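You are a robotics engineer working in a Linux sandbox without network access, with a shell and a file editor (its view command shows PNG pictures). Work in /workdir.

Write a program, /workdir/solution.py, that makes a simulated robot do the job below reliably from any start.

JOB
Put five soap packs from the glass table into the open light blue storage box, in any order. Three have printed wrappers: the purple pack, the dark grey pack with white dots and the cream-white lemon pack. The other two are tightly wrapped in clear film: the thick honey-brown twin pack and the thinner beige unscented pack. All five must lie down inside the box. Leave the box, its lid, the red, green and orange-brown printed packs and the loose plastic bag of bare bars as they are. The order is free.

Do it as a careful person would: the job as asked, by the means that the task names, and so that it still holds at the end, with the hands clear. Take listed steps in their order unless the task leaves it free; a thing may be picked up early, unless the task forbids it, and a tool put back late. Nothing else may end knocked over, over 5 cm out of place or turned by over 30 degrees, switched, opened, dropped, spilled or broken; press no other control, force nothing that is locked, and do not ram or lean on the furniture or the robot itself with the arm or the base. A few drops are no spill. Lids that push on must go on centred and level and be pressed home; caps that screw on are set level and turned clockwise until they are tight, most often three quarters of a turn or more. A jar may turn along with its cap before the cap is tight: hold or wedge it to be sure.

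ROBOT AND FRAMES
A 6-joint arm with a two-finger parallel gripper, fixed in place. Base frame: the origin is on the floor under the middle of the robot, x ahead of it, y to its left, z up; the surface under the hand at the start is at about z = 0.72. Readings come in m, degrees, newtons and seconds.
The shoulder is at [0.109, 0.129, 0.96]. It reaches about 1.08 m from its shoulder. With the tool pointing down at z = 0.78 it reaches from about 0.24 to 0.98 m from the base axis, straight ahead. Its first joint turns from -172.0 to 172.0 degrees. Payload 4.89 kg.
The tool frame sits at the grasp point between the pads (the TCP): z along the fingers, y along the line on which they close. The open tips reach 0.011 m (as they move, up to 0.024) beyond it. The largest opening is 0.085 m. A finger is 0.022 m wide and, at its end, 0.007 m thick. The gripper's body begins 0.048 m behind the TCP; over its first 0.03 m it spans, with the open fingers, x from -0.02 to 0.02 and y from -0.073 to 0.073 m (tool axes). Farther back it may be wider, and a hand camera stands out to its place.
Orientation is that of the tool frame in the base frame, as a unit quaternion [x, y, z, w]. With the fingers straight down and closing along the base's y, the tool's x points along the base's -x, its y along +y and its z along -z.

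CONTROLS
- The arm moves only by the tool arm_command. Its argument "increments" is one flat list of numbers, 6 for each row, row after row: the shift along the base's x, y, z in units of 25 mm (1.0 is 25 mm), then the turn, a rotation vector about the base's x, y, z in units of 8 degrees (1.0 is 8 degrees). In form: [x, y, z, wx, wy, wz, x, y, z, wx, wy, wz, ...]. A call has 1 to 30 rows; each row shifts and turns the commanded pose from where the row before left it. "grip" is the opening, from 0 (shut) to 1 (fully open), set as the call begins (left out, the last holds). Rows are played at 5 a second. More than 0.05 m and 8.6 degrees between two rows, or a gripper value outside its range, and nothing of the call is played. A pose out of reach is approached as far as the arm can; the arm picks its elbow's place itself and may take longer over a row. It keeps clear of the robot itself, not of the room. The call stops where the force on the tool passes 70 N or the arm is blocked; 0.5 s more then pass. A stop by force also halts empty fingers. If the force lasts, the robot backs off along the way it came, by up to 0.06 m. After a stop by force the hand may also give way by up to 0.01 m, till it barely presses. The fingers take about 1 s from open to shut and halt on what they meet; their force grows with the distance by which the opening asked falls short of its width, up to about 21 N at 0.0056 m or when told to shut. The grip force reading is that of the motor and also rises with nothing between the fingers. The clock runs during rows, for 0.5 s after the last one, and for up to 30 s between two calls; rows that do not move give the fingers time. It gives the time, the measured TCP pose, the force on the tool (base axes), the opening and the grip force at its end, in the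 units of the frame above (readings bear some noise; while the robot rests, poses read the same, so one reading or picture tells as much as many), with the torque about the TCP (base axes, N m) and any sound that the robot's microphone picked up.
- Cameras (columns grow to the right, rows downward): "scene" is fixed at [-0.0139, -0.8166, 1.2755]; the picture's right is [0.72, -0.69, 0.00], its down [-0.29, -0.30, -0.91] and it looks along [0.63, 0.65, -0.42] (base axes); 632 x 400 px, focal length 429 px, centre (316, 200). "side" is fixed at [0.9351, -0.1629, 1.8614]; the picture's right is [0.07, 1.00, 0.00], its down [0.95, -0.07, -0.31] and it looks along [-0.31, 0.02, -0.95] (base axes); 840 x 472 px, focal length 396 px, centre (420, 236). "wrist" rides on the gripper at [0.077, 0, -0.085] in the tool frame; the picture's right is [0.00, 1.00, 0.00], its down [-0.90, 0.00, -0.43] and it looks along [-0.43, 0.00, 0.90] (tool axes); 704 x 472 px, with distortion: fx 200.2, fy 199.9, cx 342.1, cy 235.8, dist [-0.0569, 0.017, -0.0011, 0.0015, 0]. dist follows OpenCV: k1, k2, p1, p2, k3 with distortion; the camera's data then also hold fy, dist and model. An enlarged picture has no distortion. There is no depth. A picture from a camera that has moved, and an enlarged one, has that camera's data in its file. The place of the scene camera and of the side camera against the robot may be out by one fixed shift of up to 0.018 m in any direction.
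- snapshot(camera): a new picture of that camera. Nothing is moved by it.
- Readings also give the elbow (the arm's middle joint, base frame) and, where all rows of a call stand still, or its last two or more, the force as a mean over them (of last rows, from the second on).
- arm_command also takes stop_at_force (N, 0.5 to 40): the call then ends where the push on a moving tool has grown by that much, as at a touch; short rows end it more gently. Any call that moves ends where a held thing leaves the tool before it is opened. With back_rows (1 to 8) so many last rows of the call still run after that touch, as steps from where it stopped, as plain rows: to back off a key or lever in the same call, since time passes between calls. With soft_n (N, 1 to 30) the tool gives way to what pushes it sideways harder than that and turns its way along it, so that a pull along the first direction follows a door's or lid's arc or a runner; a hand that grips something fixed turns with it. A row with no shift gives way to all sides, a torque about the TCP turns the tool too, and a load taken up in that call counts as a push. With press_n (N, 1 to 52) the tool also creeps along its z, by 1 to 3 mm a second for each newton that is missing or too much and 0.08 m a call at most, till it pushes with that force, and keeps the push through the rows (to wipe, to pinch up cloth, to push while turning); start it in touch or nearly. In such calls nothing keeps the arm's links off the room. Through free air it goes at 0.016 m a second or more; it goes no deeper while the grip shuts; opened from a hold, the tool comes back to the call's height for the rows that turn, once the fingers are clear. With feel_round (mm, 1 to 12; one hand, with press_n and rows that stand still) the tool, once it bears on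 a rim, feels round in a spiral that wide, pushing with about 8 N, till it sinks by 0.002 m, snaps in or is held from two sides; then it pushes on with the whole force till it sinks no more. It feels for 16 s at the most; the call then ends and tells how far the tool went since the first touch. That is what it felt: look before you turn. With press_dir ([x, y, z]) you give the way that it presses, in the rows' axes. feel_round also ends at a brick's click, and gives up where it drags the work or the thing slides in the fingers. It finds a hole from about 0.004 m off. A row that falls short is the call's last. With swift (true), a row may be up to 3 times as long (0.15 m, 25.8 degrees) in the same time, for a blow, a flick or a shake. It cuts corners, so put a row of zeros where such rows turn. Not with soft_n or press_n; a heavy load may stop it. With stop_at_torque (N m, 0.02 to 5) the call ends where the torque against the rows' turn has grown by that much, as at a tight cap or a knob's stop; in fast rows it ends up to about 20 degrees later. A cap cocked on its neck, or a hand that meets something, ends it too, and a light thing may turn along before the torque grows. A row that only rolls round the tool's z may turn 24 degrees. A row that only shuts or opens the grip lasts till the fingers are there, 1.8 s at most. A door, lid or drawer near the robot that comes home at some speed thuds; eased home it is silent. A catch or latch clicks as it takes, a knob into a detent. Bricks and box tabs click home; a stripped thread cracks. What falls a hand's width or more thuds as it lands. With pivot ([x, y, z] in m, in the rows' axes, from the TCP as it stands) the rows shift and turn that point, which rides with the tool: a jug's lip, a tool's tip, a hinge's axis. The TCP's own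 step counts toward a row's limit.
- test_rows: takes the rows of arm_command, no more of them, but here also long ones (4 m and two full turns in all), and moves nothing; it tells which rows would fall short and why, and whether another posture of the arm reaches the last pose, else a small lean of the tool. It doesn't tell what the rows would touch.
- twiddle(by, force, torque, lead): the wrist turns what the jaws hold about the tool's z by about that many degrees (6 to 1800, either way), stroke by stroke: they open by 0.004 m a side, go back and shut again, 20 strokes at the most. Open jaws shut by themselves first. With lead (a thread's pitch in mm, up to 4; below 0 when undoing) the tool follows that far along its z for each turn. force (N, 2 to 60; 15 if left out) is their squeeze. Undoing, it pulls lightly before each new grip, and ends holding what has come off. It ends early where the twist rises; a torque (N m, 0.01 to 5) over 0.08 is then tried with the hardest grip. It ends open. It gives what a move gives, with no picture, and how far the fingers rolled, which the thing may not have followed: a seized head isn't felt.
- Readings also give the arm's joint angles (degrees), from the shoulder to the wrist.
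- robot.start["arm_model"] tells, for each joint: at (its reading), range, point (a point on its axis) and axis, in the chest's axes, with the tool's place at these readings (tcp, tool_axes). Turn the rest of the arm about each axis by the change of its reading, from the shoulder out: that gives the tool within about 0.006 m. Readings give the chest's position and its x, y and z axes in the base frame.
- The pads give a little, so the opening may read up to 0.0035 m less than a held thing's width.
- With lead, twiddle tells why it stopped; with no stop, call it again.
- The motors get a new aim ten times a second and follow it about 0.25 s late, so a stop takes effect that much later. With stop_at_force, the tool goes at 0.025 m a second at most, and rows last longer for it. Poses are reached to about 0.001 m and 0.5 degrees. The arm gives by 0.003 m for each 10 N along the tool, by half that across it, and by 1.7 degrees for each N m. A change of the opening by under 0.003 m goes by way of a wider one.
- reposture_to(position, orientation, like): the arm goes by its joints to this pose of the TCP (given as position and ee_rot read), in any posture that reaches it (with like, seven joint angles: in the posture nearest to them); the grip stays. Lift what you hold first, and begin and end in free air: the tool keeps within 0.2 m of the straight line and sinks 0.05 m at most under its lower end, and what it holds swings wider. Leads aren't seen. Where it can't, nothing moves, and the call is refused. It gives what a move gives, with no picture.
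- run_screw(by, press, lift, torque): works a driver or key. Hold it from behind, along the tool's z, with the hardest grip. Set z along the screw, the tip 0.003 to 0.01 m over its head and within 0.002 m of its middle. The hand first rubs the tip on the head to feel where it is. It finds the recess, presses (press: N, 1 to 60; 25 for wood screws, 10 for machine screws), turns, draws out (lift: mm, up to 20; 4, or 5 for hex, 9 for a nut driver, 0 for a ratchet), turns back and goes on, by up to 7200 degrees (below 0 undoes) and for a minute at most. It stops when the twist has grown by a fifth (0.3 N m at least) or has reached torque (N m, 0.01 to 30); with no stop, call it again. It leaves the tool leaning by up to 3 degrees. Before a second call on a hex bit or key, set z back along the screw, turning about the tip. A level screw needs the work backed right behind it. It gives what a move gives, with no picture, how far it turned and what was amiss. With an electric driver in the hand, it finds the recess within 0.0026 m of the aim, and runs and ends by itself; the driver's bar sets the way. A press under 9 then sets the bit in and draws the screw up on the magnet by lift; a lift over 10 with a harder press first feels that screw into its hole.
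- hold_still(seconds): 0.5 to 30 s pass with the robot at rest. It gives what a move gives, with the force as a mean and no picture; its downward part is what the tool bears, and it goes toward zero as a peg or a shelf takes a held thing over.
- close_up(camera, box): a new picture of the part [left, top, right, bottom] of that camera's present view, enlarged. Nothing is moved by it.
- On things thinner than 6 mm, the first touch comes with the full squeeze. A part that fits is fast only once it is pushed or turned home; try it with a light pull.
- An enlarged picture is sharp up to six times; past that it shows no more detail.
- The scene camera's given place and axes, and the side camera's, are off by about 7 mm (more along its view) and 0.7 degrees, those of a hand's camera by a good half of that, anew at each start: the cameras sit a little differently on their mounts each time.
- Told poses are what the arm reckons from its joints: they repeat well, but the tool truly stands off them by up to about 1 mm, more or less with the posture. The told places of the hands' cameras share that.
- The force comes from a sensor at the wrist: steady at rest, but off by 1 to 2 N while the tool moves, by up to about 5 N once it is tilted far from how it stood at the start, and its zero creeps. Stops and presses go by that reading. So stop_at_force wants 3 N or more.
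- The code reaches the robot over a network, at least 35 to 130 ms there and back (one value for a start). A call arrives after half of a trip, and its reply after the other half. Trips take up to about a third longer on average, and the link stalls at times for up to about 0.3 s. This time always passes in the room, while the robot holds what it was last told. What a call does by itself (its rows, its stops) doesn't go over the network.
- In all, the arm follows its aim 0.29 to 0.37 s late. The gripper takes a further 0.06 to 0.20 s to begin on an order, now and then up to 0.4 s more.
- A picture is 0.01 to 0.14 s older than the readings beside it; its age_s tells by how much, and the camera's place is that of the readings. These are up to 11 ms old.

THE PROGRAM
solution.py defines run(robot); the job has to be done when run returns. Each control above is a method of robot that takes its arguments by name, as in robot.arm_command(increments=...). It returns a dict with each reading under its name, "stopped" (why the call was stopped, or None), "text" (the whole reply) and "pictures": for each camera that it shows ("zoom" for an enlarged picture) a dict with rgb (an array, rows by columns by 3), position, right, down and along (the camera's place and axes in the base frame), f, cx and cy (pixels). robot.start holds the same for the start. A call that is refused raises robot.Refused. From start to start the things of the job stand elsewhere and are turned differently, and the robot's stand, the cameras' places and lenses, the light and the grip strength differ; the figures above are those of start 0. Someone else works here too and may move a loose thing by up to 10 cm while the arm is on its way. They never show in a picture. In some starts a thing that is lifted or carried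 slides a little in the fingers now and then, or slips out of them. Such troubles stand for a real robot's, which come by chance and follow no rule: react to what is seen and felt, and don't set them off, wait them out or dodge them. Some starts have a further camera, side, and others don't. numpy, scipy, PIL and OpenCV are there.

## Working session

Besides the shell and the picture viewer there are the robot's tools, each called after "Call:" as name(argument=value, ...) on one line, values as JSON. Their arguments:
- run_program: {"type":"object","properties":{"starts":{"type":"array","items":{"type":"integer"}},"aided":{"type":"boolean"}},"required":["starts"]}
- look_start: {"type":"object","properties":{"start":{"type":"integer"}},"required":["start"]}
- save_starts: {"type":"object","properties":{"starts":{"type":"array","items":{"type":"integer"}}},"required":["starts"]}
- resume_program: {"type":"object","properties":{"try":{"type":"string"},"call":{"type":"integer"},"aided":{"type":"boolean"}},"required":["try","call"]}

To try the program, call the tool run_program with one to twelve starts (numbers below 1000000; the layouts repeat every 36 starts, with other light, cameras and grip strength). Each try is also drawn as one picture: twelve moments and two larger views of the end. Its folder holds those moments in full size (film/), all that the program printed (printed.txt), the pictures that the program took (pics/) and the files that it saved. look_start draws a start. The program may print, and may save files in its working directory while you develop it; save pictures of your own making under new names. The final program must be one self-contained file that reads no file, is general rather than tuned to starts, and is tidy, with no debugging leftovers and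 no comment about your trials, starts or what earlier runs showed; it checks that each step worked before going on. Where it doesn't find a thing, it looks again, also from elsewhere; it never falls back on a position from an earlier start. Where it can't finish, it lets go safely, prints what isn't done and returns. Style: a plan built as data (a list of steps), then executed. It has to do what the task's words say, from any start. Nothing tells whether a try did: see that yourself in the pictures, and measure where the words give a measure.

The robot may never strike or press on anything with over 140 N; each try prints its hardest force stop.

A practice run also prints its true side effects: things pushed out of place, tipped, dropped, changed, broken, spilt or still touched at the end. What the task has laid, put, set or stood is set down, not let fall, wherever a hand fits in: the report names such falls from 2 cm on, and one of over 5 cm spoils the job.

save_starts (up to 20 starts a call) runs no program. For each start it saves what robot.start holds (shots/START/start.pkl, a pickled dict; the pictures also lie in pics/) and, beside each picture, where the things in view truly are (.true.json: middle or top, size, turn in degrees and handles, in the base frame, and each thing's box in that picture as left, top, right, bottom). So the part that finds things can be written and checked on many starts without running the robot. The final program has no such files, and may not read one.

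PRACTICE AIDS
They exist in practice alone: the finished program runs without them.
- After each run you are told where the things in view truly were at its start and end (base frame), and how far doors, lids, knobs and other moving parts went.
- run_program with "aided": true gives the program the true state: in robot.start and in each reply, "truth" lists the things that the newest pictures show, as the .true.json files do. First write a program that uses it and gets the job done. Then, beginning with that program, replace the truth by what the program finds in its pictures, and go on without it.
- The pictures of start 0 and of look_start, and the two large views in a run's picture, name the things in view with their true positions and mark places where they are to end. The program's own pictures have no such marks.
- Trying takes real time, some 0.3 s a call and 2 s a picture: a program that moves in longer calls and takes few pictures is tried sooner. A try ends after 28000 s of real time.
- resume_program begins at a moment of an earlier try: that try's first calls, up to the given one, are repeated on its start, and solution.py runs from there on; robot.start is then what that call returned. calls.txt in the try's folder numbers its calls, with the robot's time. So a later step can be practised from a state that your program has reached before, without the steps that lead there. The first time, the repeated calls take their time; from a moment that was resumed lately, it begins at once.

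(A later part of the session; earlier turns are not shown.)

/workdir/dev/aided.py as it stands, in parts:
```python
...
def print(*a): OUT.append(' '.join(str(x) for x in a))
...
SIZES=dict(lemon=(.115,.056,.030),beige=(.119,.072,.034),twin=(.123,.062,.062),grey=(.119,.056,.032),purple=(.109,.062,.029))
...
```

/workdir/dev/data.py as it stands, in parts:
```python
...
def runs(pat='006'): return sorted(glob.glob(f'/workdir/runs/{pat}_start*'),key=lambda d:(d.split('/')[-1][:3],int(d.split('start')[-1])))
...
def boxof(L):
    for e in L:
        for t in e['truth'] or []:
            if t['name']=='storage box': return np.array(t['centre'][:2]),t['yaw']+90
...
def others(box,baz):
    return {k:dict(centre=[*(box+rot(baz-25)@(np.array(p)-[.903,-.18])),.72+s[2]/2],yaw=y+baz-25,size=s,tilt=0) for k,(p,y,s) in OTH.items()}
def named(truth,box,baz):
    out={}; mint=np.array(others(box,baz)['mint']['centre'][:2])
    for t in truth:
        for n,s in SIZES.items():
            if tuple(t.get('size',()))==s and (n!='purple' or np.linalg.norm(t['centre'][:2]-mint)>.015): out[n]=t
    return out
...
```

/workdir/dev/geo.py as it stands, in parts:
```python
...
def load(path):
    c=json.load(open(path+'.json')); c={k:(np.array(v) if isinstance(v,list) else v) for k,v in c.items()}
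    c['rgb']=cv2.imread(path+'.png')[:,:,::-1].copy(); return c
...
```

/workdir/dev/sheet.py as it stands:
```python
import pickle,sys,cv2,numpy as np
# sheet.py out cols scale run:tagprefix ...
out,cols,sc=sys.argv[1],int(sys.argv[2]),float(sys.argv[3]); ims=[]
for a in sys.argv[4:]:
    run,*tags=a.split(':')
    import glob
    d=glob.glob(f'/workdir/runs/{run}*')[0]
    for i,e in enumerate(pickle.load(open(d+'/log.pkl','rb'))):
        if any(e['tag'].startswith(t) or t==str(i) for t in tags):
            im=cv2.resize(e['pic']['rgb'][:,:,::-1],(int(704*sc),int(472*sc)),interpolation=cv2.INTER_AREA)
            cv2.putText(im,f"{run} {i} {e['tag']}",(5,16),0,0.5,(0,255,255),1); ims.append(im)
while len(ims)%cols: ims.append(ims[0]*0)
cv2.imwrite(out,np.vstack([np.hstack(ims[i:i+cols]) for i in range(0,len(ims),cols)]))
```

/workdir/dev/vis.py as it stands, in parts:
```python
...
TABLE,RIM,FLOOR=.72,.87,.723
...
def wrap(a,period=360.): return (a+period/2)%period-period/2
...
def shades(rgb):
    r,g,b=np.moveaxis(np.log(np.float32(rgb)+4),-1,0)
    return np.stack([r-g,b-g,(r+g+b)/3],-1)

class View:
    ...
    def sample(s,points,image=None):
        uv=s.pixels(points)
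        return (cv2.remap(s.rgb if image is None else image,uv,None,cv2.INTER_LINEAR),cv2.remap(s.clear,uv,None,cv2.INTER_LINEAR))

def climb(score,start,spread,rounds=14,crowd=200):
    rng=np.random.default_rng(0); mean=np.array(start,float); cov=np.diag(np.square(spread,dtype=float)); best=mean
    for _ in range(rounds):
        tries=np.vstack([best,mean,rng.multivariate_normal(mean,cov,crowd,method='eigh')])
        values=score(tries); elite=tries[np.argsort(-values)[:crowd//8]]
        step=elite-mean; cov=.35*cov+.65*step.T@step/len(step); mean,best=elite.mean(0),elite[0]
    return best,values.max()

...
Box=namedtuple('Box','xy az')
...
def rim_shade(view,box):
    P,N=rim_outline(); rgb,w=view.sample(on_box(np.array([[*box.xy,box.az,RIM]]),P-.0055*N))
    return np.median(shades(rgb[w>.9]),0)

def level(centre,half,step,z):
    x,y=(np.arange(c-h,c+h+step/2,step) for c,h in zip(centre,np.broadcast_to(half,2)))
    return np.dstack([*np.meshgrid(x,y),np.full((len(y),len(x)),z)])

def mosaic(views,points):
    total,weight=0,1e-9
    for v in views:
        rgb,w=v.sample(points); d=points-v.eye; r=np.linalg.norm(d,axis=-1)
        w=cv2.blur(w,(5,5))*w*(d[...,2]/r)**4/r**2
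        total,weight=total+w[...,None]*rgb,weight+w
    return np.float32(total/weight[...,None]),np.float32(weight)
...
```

View /workdir/dev/a.png

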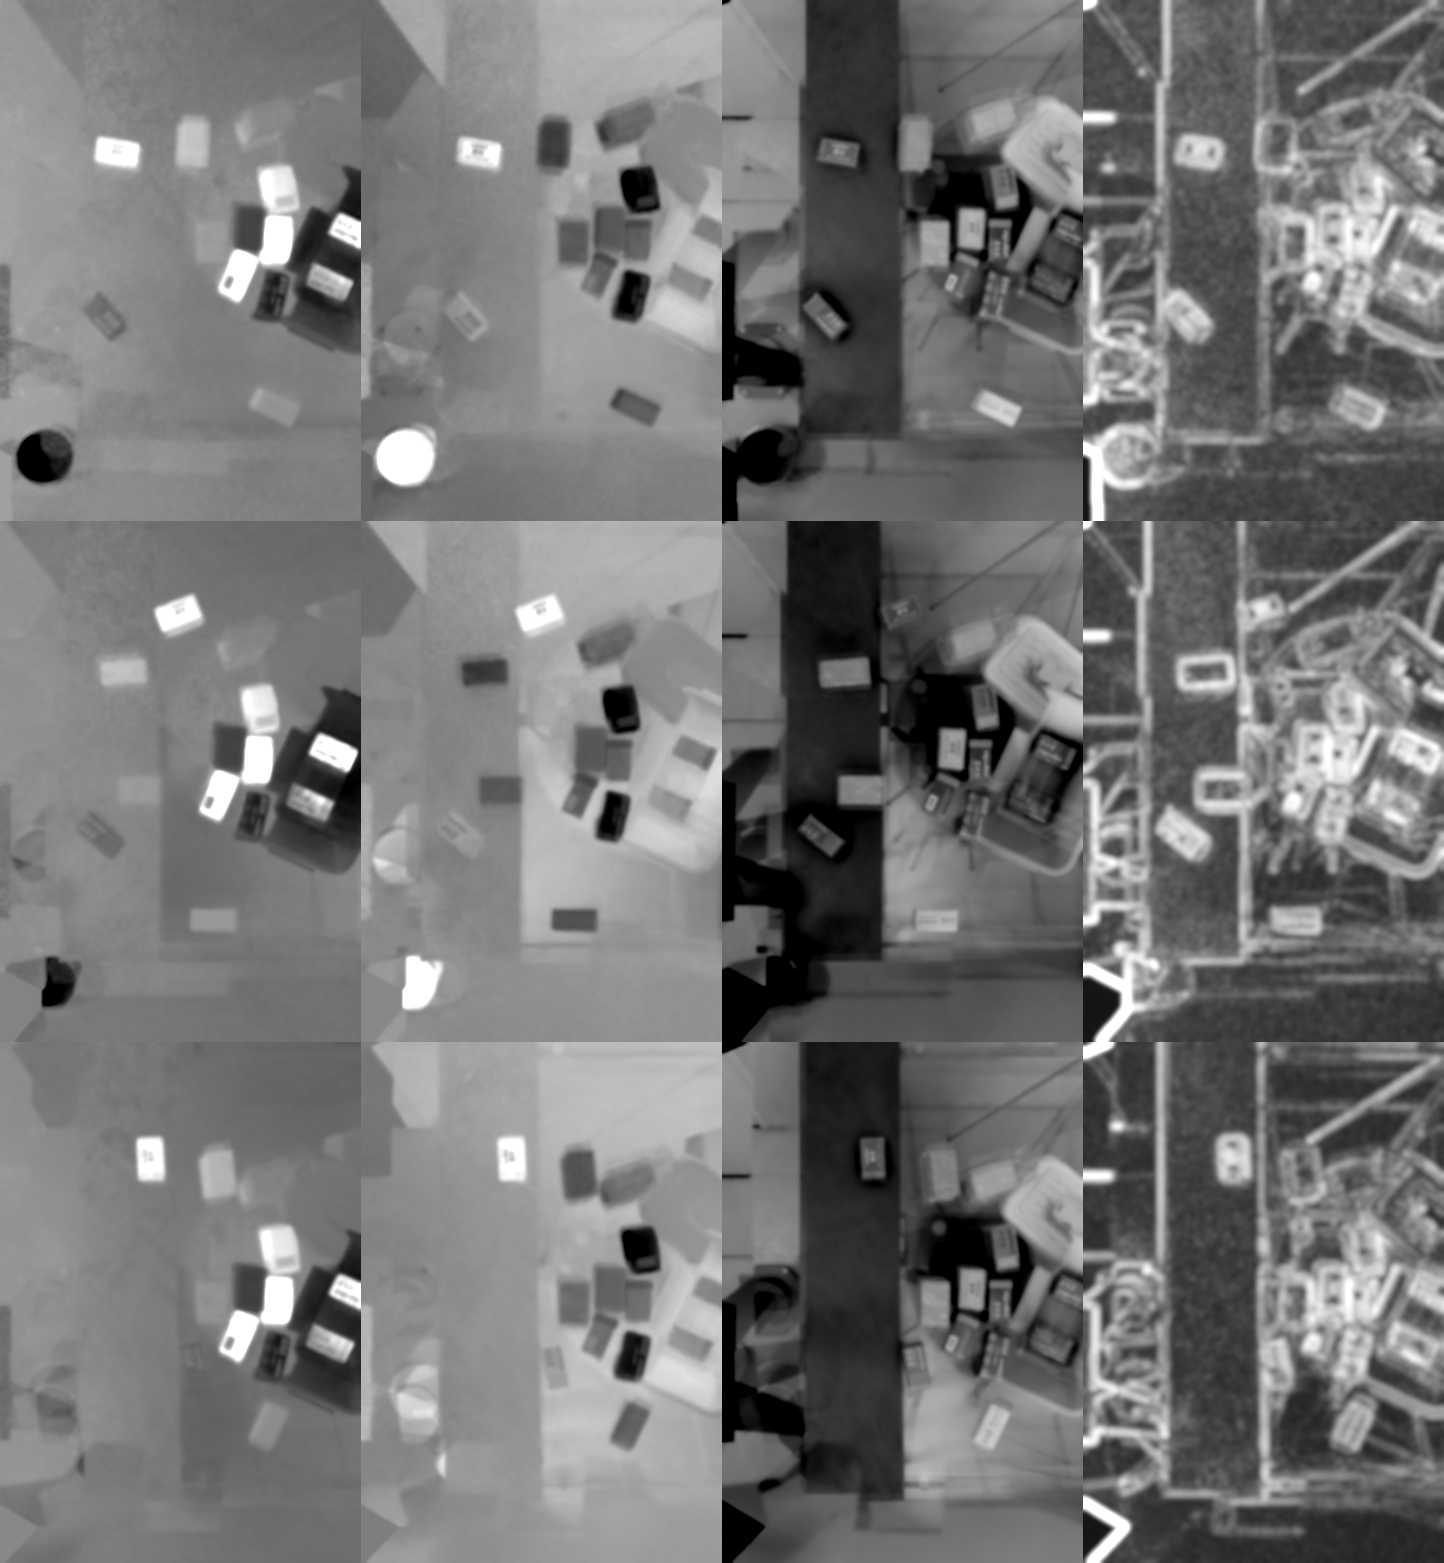

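```bash
cd /workdir/dev; python - <<'E'
s=open('vis.py').read()
s=s[:s.index('def mosaic(')]+'''Kind=namedtuple('Kind','size body look vary')
KINDS=dict(
 lemon=Kind((.115,.056,.030),.100,(.275,-.225,.06,-3.1),(.025,.035,.17,.3)),
 beige=Kind((.119,.072,.034),.104,(.285,-.205,-.21,-3.9),(.025,.03,.17,.25)),
 twin=Kind((.123,.062,.062),.105,(.375,-.275,-.3,-3.9),(.025,.03,.17,.25)),
 grey=Kind((.119,.056,.032),.103,(.18,-.075,-.53,-2.9),(.03,.035,.22,.25)),
 purple=Kind((.109,.062,.029),.094,(.57,.18,-.57,-2.85),(.06,.06,.2,.35)),
 red=Kind((.115,.058,.035),.100,(.8,-.195,-.56,-2.85),(.1,.04,.2,.4)),
 green=Kind((.123,.060,.044),.108,(.025,-.4,-.59,-2.8),(.05,.05,.2,.35)),
 mint=Kind((.109,.062,.029),.094,(.067,-.22,-.18,-3.1),(.03,.035,.17,.35)),
 orange=Kind((.115,.058,.040),.100,(.49,-.44,-.6,-2.85),(.04,.05,.2,.35)),
 bag=Kind((.115,.060,.060),.100,(.235,-.168,-.17,-4.2),(.025,.03,.17,.25)))
CELL=.0025
class Chart:
    def __init__(s,views,white,centre,half,z):
        points=level(centre,half,CELL/2,z); total,weight=0,1e-9
        for v in views:
            rgb,w=v.sample(points); d=points-v.eye; r2=(d*d).sum(-1)
            w=np.float32(cv2.blur(w,(9,9))*w*d[...,2]**4/r2**3)
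            total,weight=total+w[...,None]*rgb,weight+w
        rgb,weight=(cv2.resize(a,None,fx=.5,fy=.5,interpolation=cv2.INTER_AREA) for a in (total/weight[...,None],weight))
        s.origin=points[0,0,:2]+CELL/4; s.rgb=rgb
        blur=lambda a,n:cv2.GaussianBlur(a,(0,0),n)
        s.shade=np.float32(shades(blur(rgb,.5))-white); light=s.shade[...,2]
        s.look=np.float32(np.dstack([shades(blur(rgb,1.5))-white,np.log(blur(np.abs(light-blur(light,1.5)),2.5)+.004)]))
        s.seen=np.float32(np.minimum(weight/.3,1))
    def at(s,image,xy):
        return cv2.remap(image,np.float32((xy-s.origin)/CELL),None,cv2.INTER_LINEAR)
    def score(s,kind,poses,band=.004,parts=False):
        half=np.array([kind.body,kind.size[1]-.004])/2
        inner=np.stack(np.meshgrid(np.linspace(-1,1,7),np.linspace(-1,1,4)),-1).reshape(-1,2)*(half-.009)
        t=np.linspace(-.8,.8,6); N=np.repeat([(1,0),(-1,0),(0,1),(0,-1)],6,0)
        P=(N+np.tile(t,4)[:,None]*np.abs(N[:,::-1]))*half
        xy=laid_out(poses,inner)
        odd=(((s.at(s.look,xy).mean(1)-kind.look)/kind.vary)**2).sum(1)
        step=s.at(s.shade,laid_out(poses,P-band*N))-s.at(s.shade,laid_out(poses,P+band*N))
        step=np.linalg.norm(step.reshape(-1,8,3,3).mean(2)*(3,3,1),axis=-1)
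        edge=np.log(np.clip(step,.03,.6)/.1).sum(1)
        if parts: return edge,odd,s.at(s.look,xy).mean(1)
        return edge-odd/2-10*(1-s.at(s.seen,xy).mean(1))
    def candidates(s,kind,count=4):
        odd=(((cv2.blur(s.look,(11,11))-kind.look)/kind.vary)**2).sum(-1)+30*(1-s.seen)
        odd=odd[::2,::2]; rows,cols=np.unravel_index(np.argsort(odd,None)[:1500],odd.shape)
        xy=s.origin+2*CELL*np.c_[cols,rows]; yaws=np.arange(0,180,10.)
        poses=np.c_[np.repeat(xy,len(yaws),0),np.tile(yaws,len(xy))]
        values=s.score(kind,poses,.006); found=[]
        while len(found)<count and values.max()>-50:
            best=poses[np.argmax(values)]
            values[np.linalg.norm(poses[:,:2]-best[:2],axis=1)<.05]=-99
            pose,value=climb(lambda p:s.score(kind,p),best,(.004,.004,5),6,80)
            found.append((value,pose))
        return sorted(found,key=lambda f:-f[0])
def laid_out(poses,xy):
    a=np.radians(poses[:,2:3]); x,y=xy.T
    return np.stack([poses[:,:1]+np.cos(a)*x-np.sin(a)*y,poses[:,1:2]+np.sin(a)*x+np.cos(a)*y],-1)
'''
open('vis.py','w').write(s)
E
cat > tdet.py <<'E'
from vis import *; from data import *; import time
C=pickle.load(open('cal.pkl','rb')); S={}
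np.set_printoptions(precision=3,suppress=True,linewidth=200)
for d in runs():
    L=log(d); box,baz=boxof(L); V=[View(e['pic'],C[d]) for e in L[:7]]; t0=time.time()
    white=rim_shade(V[2],Box(box,baz))
    T=others(box,baz)
    for e in L[:7]: T.update(named(e['truth'],box,baz))
    T['bag']=dict(centre=[*(box+rot(baz-25)@[-.20,-.345]),.75],yaw=baz-25-15,size=(.1,.055,.06))
    ch={h:Chart(V,white,(.62,-.22),(.4,.65),TABLE+h) for h in (.03,.04,.06)}; out=[]
    for k,kind in KINDS.items():
        c=ch[min(ch,key=lambda h:abs(h-kind.size[2]))]; F=c.candidates(kind)
        def who(p):
            n=min(T,key=lambda n:np.linalg.norm(T[n]['centre'][:2]-p[:2])); dist=np.linalg.norm(T[n]['centre'][:2]-p[:2])
            return (n.rstrip('12'),dist,wrap(p[2]-T[n]['yaw'],180)) if dist<.04 else ('(%.2f,%.2f)'%tuple(p[:2]),0,0)
        good=[(v,p) for v,p in F if who(p)[0]==k]; bad=[(v,p) for v,p in F if who(p)[0]!=k]
        if good: S.setdefault(k,[]).append(c.score(kind,good[0][1][None],parts=True)[2][0])
        if k in SIZES or k=='bag' or not good: out.append('%s %s | %s'%(k,'%.0f %.0fmm %.0f°'%(good[0][0],who(good[0][1])[1]*1000,who(good[0][1])[2]) if good else 'NONE','%.0f %s'%(bad[0][0],who(bad[0][1])[0]) if bad else ''))
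    print(d[-2:],' ;  '.join(out),'%.1fs'%(time.time()-t0))
for k,v in S.items(): print(k,np.mean(v,0),np.std(v,0))
E
python tdet.py
```

```text
37 lemon 13 3mm 0° | 5 mint ;  beige 12 4mm 0° | 4 lemon ;  twin 12 5mm 0° | 2 mint ;  grey 11 1mm 1° | 7 (0.91,-0.31) ;  purple 14 3mm -1° | -1 red ;  bag 6 14mm -5° | 6 lemon 3.1s
38 lemon 12 1mm -0° | 1 (0.73,-0.26) ;  beige 12 1mm 0° | 4 lemon ;  twin 13 3mm 0° | 2 mint ;  grey 12 1mm -1° | 6 (0.92,-0.15) ;  purple 13 10mm 1° | 3 (0.97,-0.31) ;  bag 7 13mm -5° | 6 lemon 3.1s
39 lemon 9 1mm 0° | 2 mint ;  beige 10 2mm -0° | 7 lemon ;  twin 9 2mm -0° | 2 orange ;  grey 7 2mm -0° | 6 (0.79,-0.10) ;  purple 13 8mm -0° | 1 red ;  bag 7 12mm -4° | 7 lemon 3.2s
42 lemon 12 2mm 1° | 4 (0.68,-0.26) ;  beige 12 2mm 0° | 4 bag ;  twin 12 3mm -1° | 1 mint ;  grey 11 2mm 0° | 7 (0.86,-0.15) ;  purple 14 8mm 2° | 4 (0.92,-0.31) ;  bag 9 12mm -5° | 5 beige 3.1s
43 lemon 11 2mm 1° | 1 beige ;  beige 12 3mm -0° | 3 bag ;  twin 13 4mm -0° | 1 orange ;  grey 12 3mm -1° | 6 (0.92,-0.12) ;  purple 14 2mm 0° | 0 red ;  bag 7 14mm -4° | 6 beige 3.0s
44 lemon 11 2mm 0° | 3 beige ;  beige 11 2mm 1° | 4 bag ;  twin 11 3mm 1° | 2 (0.76,-0.38) ;  grey 10 2mm 1° | 6 (0.73,-0.32) ;  purple 12 1mm -0° | 4 (0.98,-0.25) ;  bag 5 14mm -3° | 1 (0.74,-0.46) 3.0s
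45 lemon 9 4mm 1° | 0 beige ;  beige 8 2mm 0° | 8 twin ;  twin 10 2mm -0° | 2 orange ;  grey 11 2mm -0° | 8 (0.71,-0.26) ;  purple 13 7mm -2° | 7 (0.97,-0.31) ;  bag 5 12mm -5° | 5 beige 3.0s
47 lemon 12 0mm 1° | 3 beige ;  beige 12 1mm -0° | 3 (0.66,-0.32) ;  twin 11 3mm -1° | 2 (0.78,-0.39) ;  grey 10 4mm -2° | 4 (0.86,-0.26) ;  purple 14 1mm -1° | 2 (0.97,-0.25) ;  bag 7 13mm -5° | 6 beige 3.0s
48 lemon 11 1mm 0° | 5 (0.67,-0.26) ;  beige 11 2mm 0° | 6 lemon ;  twin 12 2mm -0° | 2 mint ;  grey 12 1mm 1° | 5 (0.87,-0.15) ;  purple 14 8mm 1° | 3 (0.92,-0.30) ;  bag 6 12mm -5° | 2 (0.27,0.40) 3.0s
49 lemon 13 1mm 2° | 2 (0.78,-0.26) ;  beige 12 2mm -0° | 2 bag ;  twin 13 2mm -0° | 3 orange ;  grey 11 2mm -1° | 6 (0.92,-0.34) ;  purple 14 3mm 1° | 1 red ;  bag 5 14mm -6° | 7 beige 3.1s
51 lemon 13 3mm 0° | 2 beige ;  beige 10 0mm -1° | 4 bag ;  twin 11 2mm 1° | 0 mint ;  grey 12 2mm 1° | 6 (0.87,-0.10) ;  purple 14 1mm -0° | 2 (0.92,-0.25) ;  bag 6 12mm -4° | 2 beige 3.2s
52 lemon 12 1mm 0° | 3 (0.46,-0.01) ;  beige 11 1mm -1° | 4 lemon ;  twin 12 2mm -2° | 4 mint ;  grey 12 2mm 0° | 3 (0.87,-0.15) ;  purple 13 3mm 1° | 2 (0.92,-0.30) ;  bag 7 12mm -5° | 1 (0.25,0.14) 3.2s
lemon [ 0.275 -0.227  0.057 -3.086] [0.02  0.032 0.116 0.223]
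beige [ 0.283 -0.203 -0.205 -3.745] [0.017 0.022 0.118 0.092]
twin [ 0.372 -0.271 -0.289 -3.719] [0.017 0.022 0.108 0.143]
grey [ 0.185 -0.076 -0.51  -2.973] [0.02  0.022 0.163 0.176]
purple [ 0.58   0.186 -0.58  -2.893] [0.014 0.032 0.128 0.129]
red [ 0.818 -0.192 -0.592 -2.96 ] [0.023 0.014 0.061 0.094]
green [ 0.036 -0.386 -0.56  -2.823] [0.015 0.013 0.069 0.119]
mint [ 0.07  -0.22  -0.176 -3.077] [0.011 0.019 0.073 0.117]
orange [ 0.475 -0.423 -0.544 -2.874] [0.015 0.02  0.073 0.131]
bag [ 0.237 -0.168 -0.154 -4.135] [0.014 0.018 0.086 0.054]
```

```bash
cd /workdir/dev; cat >> vis.py <<'E'

# ---- silhouette fit
def corners(kind,fins):
    (length,width,height),body=kind.size,kind.body
    tip=(length-.002 if fins else body)/2; b=body/2-.002; h=height/2-.001
    profile=[(tip,0),(b,h),(-b,h),(-tip,0),(-b,-h),(b,-h)]
    return np.array([(x,side*(width/2-.002),z) for side in (-1,1) for x,z in profile])
EDGES=np.array([(i+k,(i+1)%6+k) for k in (0,6) for i in range(6)]+[(i,i+6) for i in range(6)])
def placed(poses,points):
    R=Rotation.from_euler('ZXY',poses[:,[3,5,4]]*(1,1,-1),degrees=True).as_matrix()
    return poses[:,None,:3]+points@R.transpose(0,2,1)
class Patch:
    STEP=.001
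    def __init__(s,view,centre):
        points=level(centre[:2],.11,s.STEP,centre[2]); s.origin,s.eye=points[0,0],view.eye
        rgb,s.clear=view.sample(points); s.rgb=rgb; s.shade=shades(cv2.GaussianBlur(rgb,(0,0),.8))
    def cells(s,points):
        d=points-s.eye
        return np.float32((s.eye[:2]+d[...,:2]*(s.origin[2]-s.eye[2])/np.minimum(d[...,2:],-.01)-s.origin[:2])/s.STEP)
    def depth(s,points):
        mask=np.zeros(s.clear.shape,np.uint8)
        cv2.fillConvexPoly(mask,cv2.convexHull(np.int32(np.round(s.cells(points)))),1)
        return cv2.distanceTransform(mask,cv2.DIST_L2,3)-cv2.distanceTransform(1-mask,cv2.DIST_L2,3)
    def learn(s,points,margin):
        depth=s.depth(points); ok=s.clear>.5
        inside,around=ok&(depth>margin),ok&(depth<-margin)&(depth>-25)
        if inside.sum()<300 or around.sum()<300: s.vote=s.clear*0; s.sums=s.vote; return
        bins=np.clip(np.arcsinh((s.shade-np.median(s.shade[inside],0))/(.1,.1,1.5))*(8,8,14)+20.5,0,39).astype(int)
        index=np.ravel_multi_index(np.moveaxis(bins,-1,0),(40,)*3)
        own,other=(ndimage.gaussian_filter(np.bincount(index[m],minlength=40**3).reshape((40,)*3)/m.sum(),1.).ravel()[index] for m in (inside,around))
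        s.vote=np.float32((own-other)/(own+other+1e-5)*s.clear); s.sums=np.cumsum(s.vote,1)-s.vote/2
    def support(s,points,lines=40):
        c=s.cells(points); low,high=c[...,1].min(1,keepdims=True),c[...,1].max(1,keepdims=True)
        y=np.float32(low+(high-low)*(np.arange(lines)+.5)/lines)
        a,b=c[:,EDGES[:,0],None],c[:,EDGES[:,1],None]
        t=(y[:,None]-a[...,1])/(b[...,1]-a[...,1]+1e-6); x=a[...,0]+t*(b[...,0]-a[...,0]); cut=(t>=0)&(t<=1)
        left,right=np.where(cut,x,1e4).min(1),np.where(cut,x,-1e4).max(1)
        read=lambda x:cv2.remap(s.sums,x,y,cv2.INTER_LINEAR,borderMode=cv2.BORDER_REPLICATE)
        return (read(right)-read(left)).mean(1)*(high-low)[:,0]*s.STEP**2
def fit_pack(views,kind,fins,pose,spread,debug=None):
    shape=corners(kind,fins); patches=[Patch(v,pose[:3]) for v in views]; area=kind.body*kind.size[1]
    score=lambda poses:sum(p.support(pts) for pts in [placed(poses,shape)] for p in patches)/area/len(patches)
    for margin,scale in ((5,1),(3,.6),(2,.3)):
        for p in patches: p.learn(placed(pose[None],shape)[0],margin)
        pose,value=climb(score,pose,np.multiply(spread,scale)+1e-9,7,120)
    if debug is not None:
        for p in patches:
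            a=np.uint8(p.rgb[:,:,::-1]).copy(); b=np.uint8(np.dstack([p.vote*127+128]*3))
            for im in (a,b): cv2.polylines(im,[cv2.convexHull(np.int32(np.round(p.cells(placed(pose[None],shape)[0]))))],True,(0,0,255))
            debug.append(np.vstack([a,b]))
    return pose,value
E
cat > tfit.py <<'E'
from vis import *; from data import *; import time,sys
C=pickle.load(open('cal.pkl','rb')); S={}; rng=np.random.default_rng(1); bad=[]
np.set_printoptions(precision=1,suppress=True,linewidth=200)
t0=time.time();n=0
for d in runs():
    L=log(d); box,baz=boxof(L)
    for i,e in enumerate(L):
        if e['tag'].startswith('high') and L[i+1]['tag'].startswith('high'):
            k=e['tag'].split()[1]; kind=KINDS[k]; t=named(e['truth'],box,baz)[k]; t2=named(L[i+2]['truth'],box,baz)[k]
            V=[View(x['pic'],C[d]) for x in L[i:i+3]]
            for mode,vs,tt,sp in (('pair',V[:2],t,(.004,.004,0,4,0,0)),('6dof',V[:2],t,(.004,.004,.004,4,5,5)),('low',V[2:],t2,(.004,.004,0,4,0,0))):
                true=np.r_[tt['centre'],tt['yaw'],0,0]; dbg=[]
                p,v=fit_pack(vs,kind,k not in('beige','twin'),true+rng.normal(size=6)*sp,sp,dbg); n+=1
                az=Rotation.from_quat(L[i+2]['state']['ee_rot']).as_matrix()[:,0]; az=np.degrees(np.arctan2(az[1],az[0]))
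                err=np.r_[rot(-az)@(p-true)[:2]*1000,(p-true)[2]*1000,(p-true)[3:],v*10]; S.setdefault((mode,k),[]).append(err)
                if mode!='6dof': bad.append((np.abs(err[:4]).max(),np.hstack(dbg),(d[-2:],i,mode,k,err)))
print((time.time()-t0)/n)
for k in sorted(S): v=np.array(S[k]); print(k,len(v),'mean',v.mean(0),'sd',v.std(0),'max',np.abs(v).max(0)[:6],'minv %.1f'%v[:,6].min())
bad.sort(key=lambda b:-b[0]); ims=[]
for b in bad[:12]: print(b[2]); ims+=np.split(b[1],b[1].shape[1]//221,1)
ims=(ims+[ims[0]*0]*24)[:24]
cv2.imwrite('a.png',np.vstack([np.hstack(ims[i:i+8]) for i in (0,8,16)]))
E
python tfit.py
```

```text
0.044385178302361716
('6dof', 'beige') 14 mean [ 0.1  0.3  0.1 -0.4 -1.5 -0.1 10. ] sd [0.7 1.3 2.8 0.7 3.3 6.2 0.3] max [ 1.2  3.8  6.9  1.9 11.3  8.6] minv 9.3
('6dof', 'grey') 16 mean [-0.4 -0.6  1.7  0.2  0.2 -0.1 10.7] sd [1.2 0.8 1.1 0.5 0.9 5.  0.5] max [3.5 2.2 3.5 1.2 2.1 8.9] minv 9.9
('6dof', 'lemon') 19 mean [ 0.3  0.1  2.8  0.3  0.3  1.  11.3] sd [0.8 0.8 1.7 0.4 0.6 5.7 0.2] max [ 1.5  2.3  6.9  1.   1.2 22.7] minv 10.8
('6dof', 'purple') 17 mean [-0.2  0.4  2.7  0.  -0.  -1.  11.2] sd [0.6 0.5 1.2 0.4 0.6 5.9 0.3] max [ 1.2  1.7  4.7  0.9  1.6 15.3] minv 10.6
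('6dof', 'twin') 16 mean [ 2.1  0.3 -1.8 -0.2 -0.   0.3 11.4] sd [0.9 0.6 1.6 0.5 1.6 1.3 0.4] max [3.5 1.3 4.3 1.  5.5 2.5] minv 10.8
('low', 'beige') 14 mean [ 0.6  0.2 -0.  -0.3  0.   0.  10.6] sd [1.2 0.7 0.  0.9 0.  0.  0.3] max [2.6 1.4 0.  1.5 0.  0. ] minv 10.0
('low', 'grey') 16 mean [-1.6 -0.4  0.  -0.1  0.  -0.  11.3] sd [1.3 0.4 0.  0.6 0.  0.  0.3] max [3.9 0.9 0.  1.4 0.  0. ] minv 10.7
('low', 'lemon') 19 mean [-0.6 -0.2 -0.  -0.   0.   0.  10.7] sd [1.4 1.3 0.  1.5 0.  0.  2.6] max [2.7 4.3 0.  5.7 0.  0. ] minv 0.0
('low', 'purple') 17 mean [-1.1  0.6  0.   0.1  0.  -0.  11.1] sd [1.6 0.8 0.  0.5 0.  0.  1.9] max [2.6 2.1 0.  0.9 0.  0. ] minv 3.7
('low', 'twin') 16 mean [ 0.7  0.3 -0.   0.   0.   0.  12.7] sd [1.1 0.6 0.  0.6 0.  0.  0.5] max [3.  1.6 0.  1.3 0.  0. ] minv 11.2
('pair', 'beige') 14 mean [ 0.1 -0.  -0.   0.1  0.  -0.   9.9] sd [0.7 0.5 0.  0.4 0.  0.  0.2] max [1.6 1.  0.  1.  0.  0. ] minv 9.5
('pair', 'grey') 16 mean [-0.1 -0.6  0.   0.2  0.  -0.  10.6] sd [1.2 0.8 0.  0.6 0.  0.  0.5] max [3.  2.7 0.  1.3 0.  0. ] minv 9.8
('pair', 'lemon') 19 mean [ 1.   0.2 -0.   0.1  0.  -0.  11.1] sd [0.8 0.9 0.  0.4 0.  0.  0.2] max [2.  2.3 0.  1.1 0.  0. ] minv 10.9
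('pair', 'purple') 17 mean [ 0.   0.4  0.  -0.   0.   0.  11.1] sd [0.6 0.5 0.  0.3 0.  0.  0.2] max [1.6 1.9 0.  0.8 0.  0. ] minv 10.8
('pair', 'twin') 16 mean [ 2.2  0.4 -0.  -0.2  0.  -0.  11.5] sd [0.8 0.5 0.  0.5 0.  0.  0.3] max [3.3 1.2 0.  0.9 0.  0. ] minv 10.9
('44', 7, 'low', 'lemon', array([-1. , -4.3,  0. , -5.7,  0. ,  0. ,  0. ]))
('37', 26, 'low', 'grey', array([-3.9, -0.9, -0. ,  1.4,  0. , -0. , 11.1]))
('48', 27, 'low', 'grey', array([-3.7,  0.4, -0. ,  0.1, -0. , -0. , 11.7]))
('42', 22, 'low', 'grey', array([-3.3, -0.6, -0. ,  0.6,  0. ,  0. , 10.7]))
('47', 25, 'pair', 'twin', array([ 3.3,  0.3, -0. , -0.8, -0. , -0. , 11.4]))
('44', 26, 'pair', 'twin', array([ 3.2,  1.2, -0. ,  0.5,  0. , -0. , 11.5]))
('47', 29, 'pair', 'twin', array([ 3.1, -0.2, -0. ,  0.2,  0. , -0. , 11.7]))
('37', 26, 'pair', 'grey', array([-3. ,  0.1,  0. ,  0.7,  0. , -0. , 10.3]))
('37', 21, 'low', 'twin', array([ 3. ,  0.7, -0. ,  0.1, -0. ,  0. , 12.6]))
('37', 21, 'pair', 'twin', array([ 2.9,  0.9, -0. , -0.1,  0. , -0. , 10.9]))
('52', 17, 'pair', 'twin', array([ 2.7,  0.2, -0. , -0.9,  0. , -0. , 11.8]))
('49', 7, 'low', 'lemon', array([ 2.7, -1. ,  0. , -0.1, -0. , -0. ,  8.4]))
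```

View /workdir/dev/a.png

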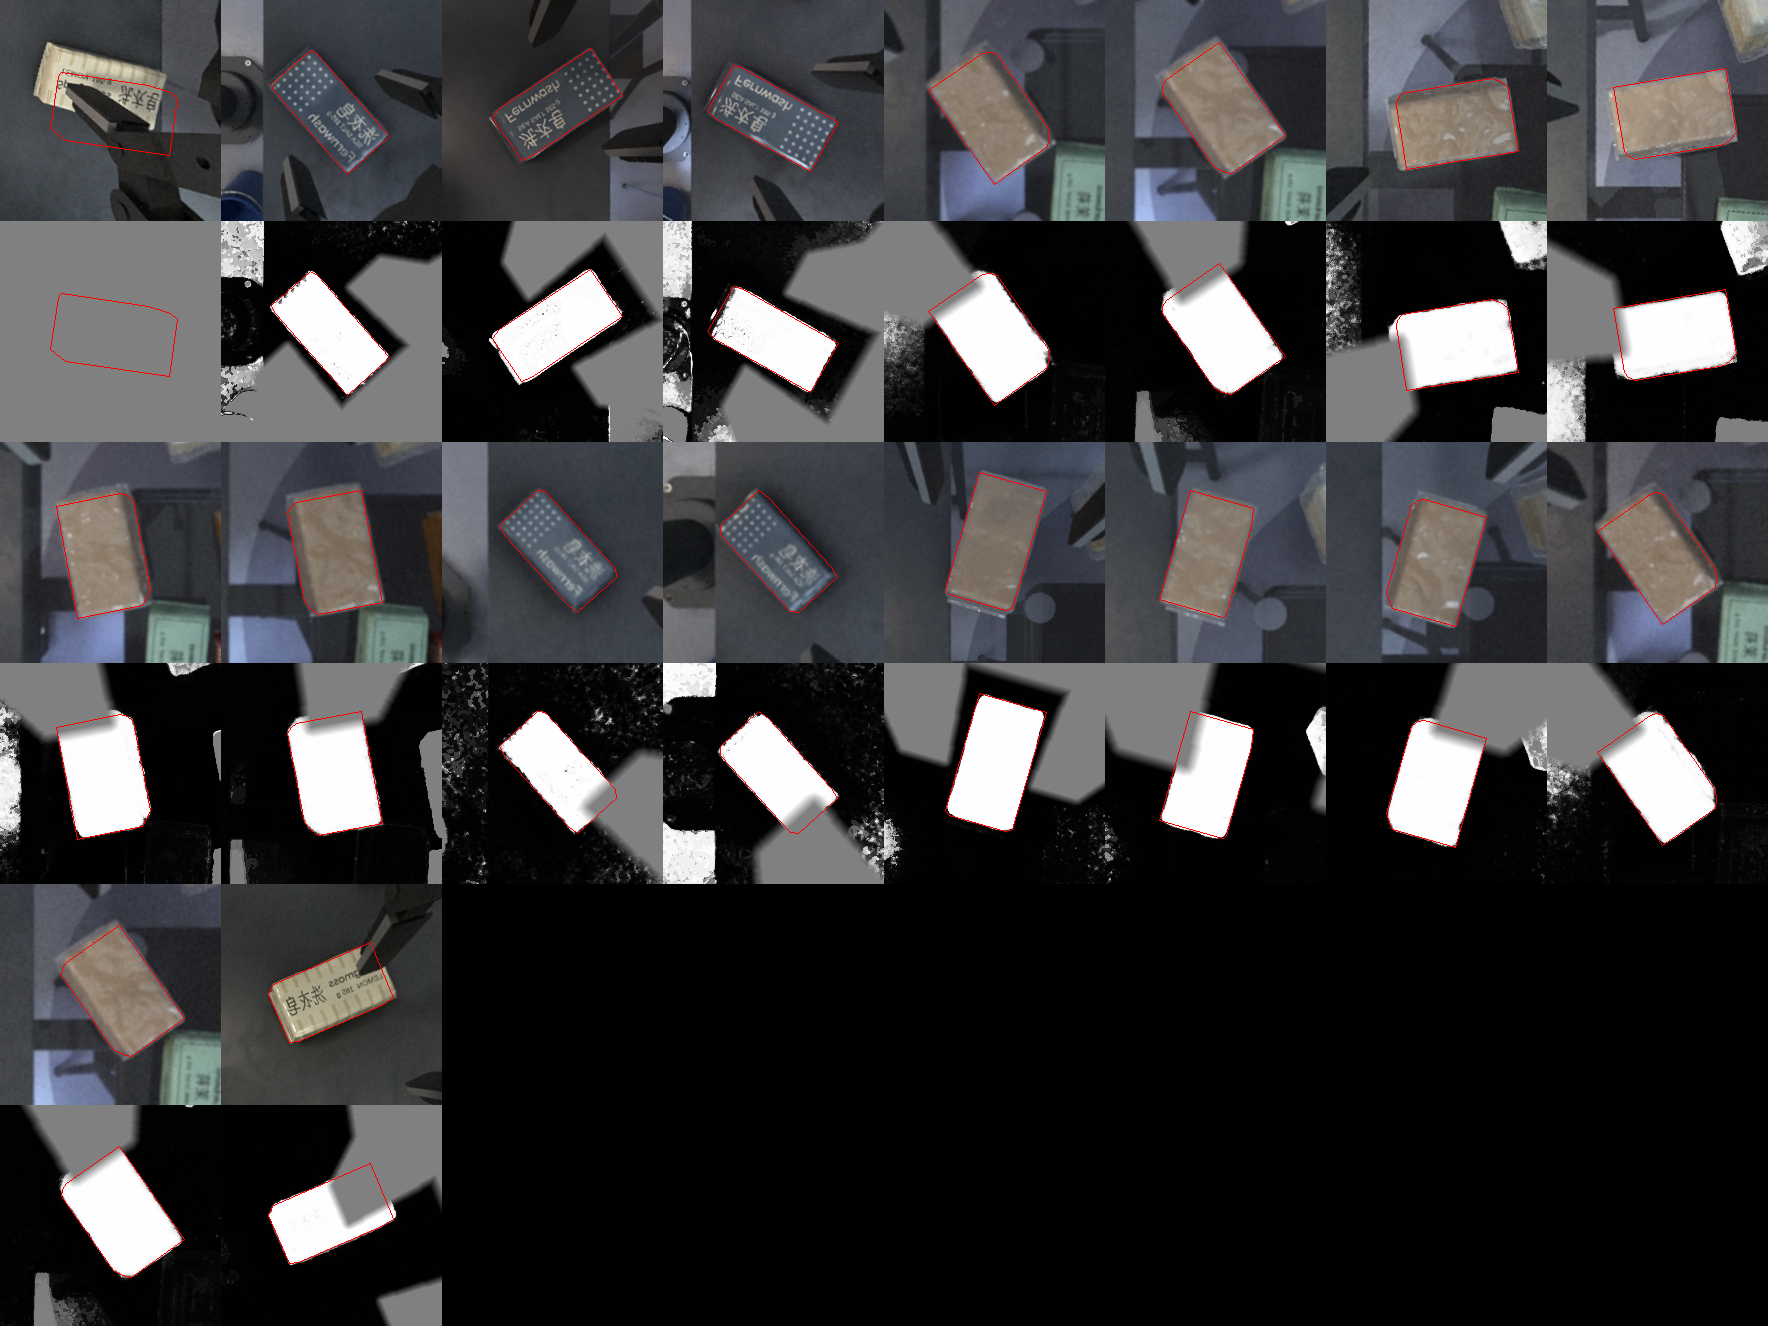

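```bash
cd /workdir; python dev/sheet.py dev/a.png 4 0.68 006_start37:over:after 006_start47:over 006_start44:lost
```

```text
(no output)
```

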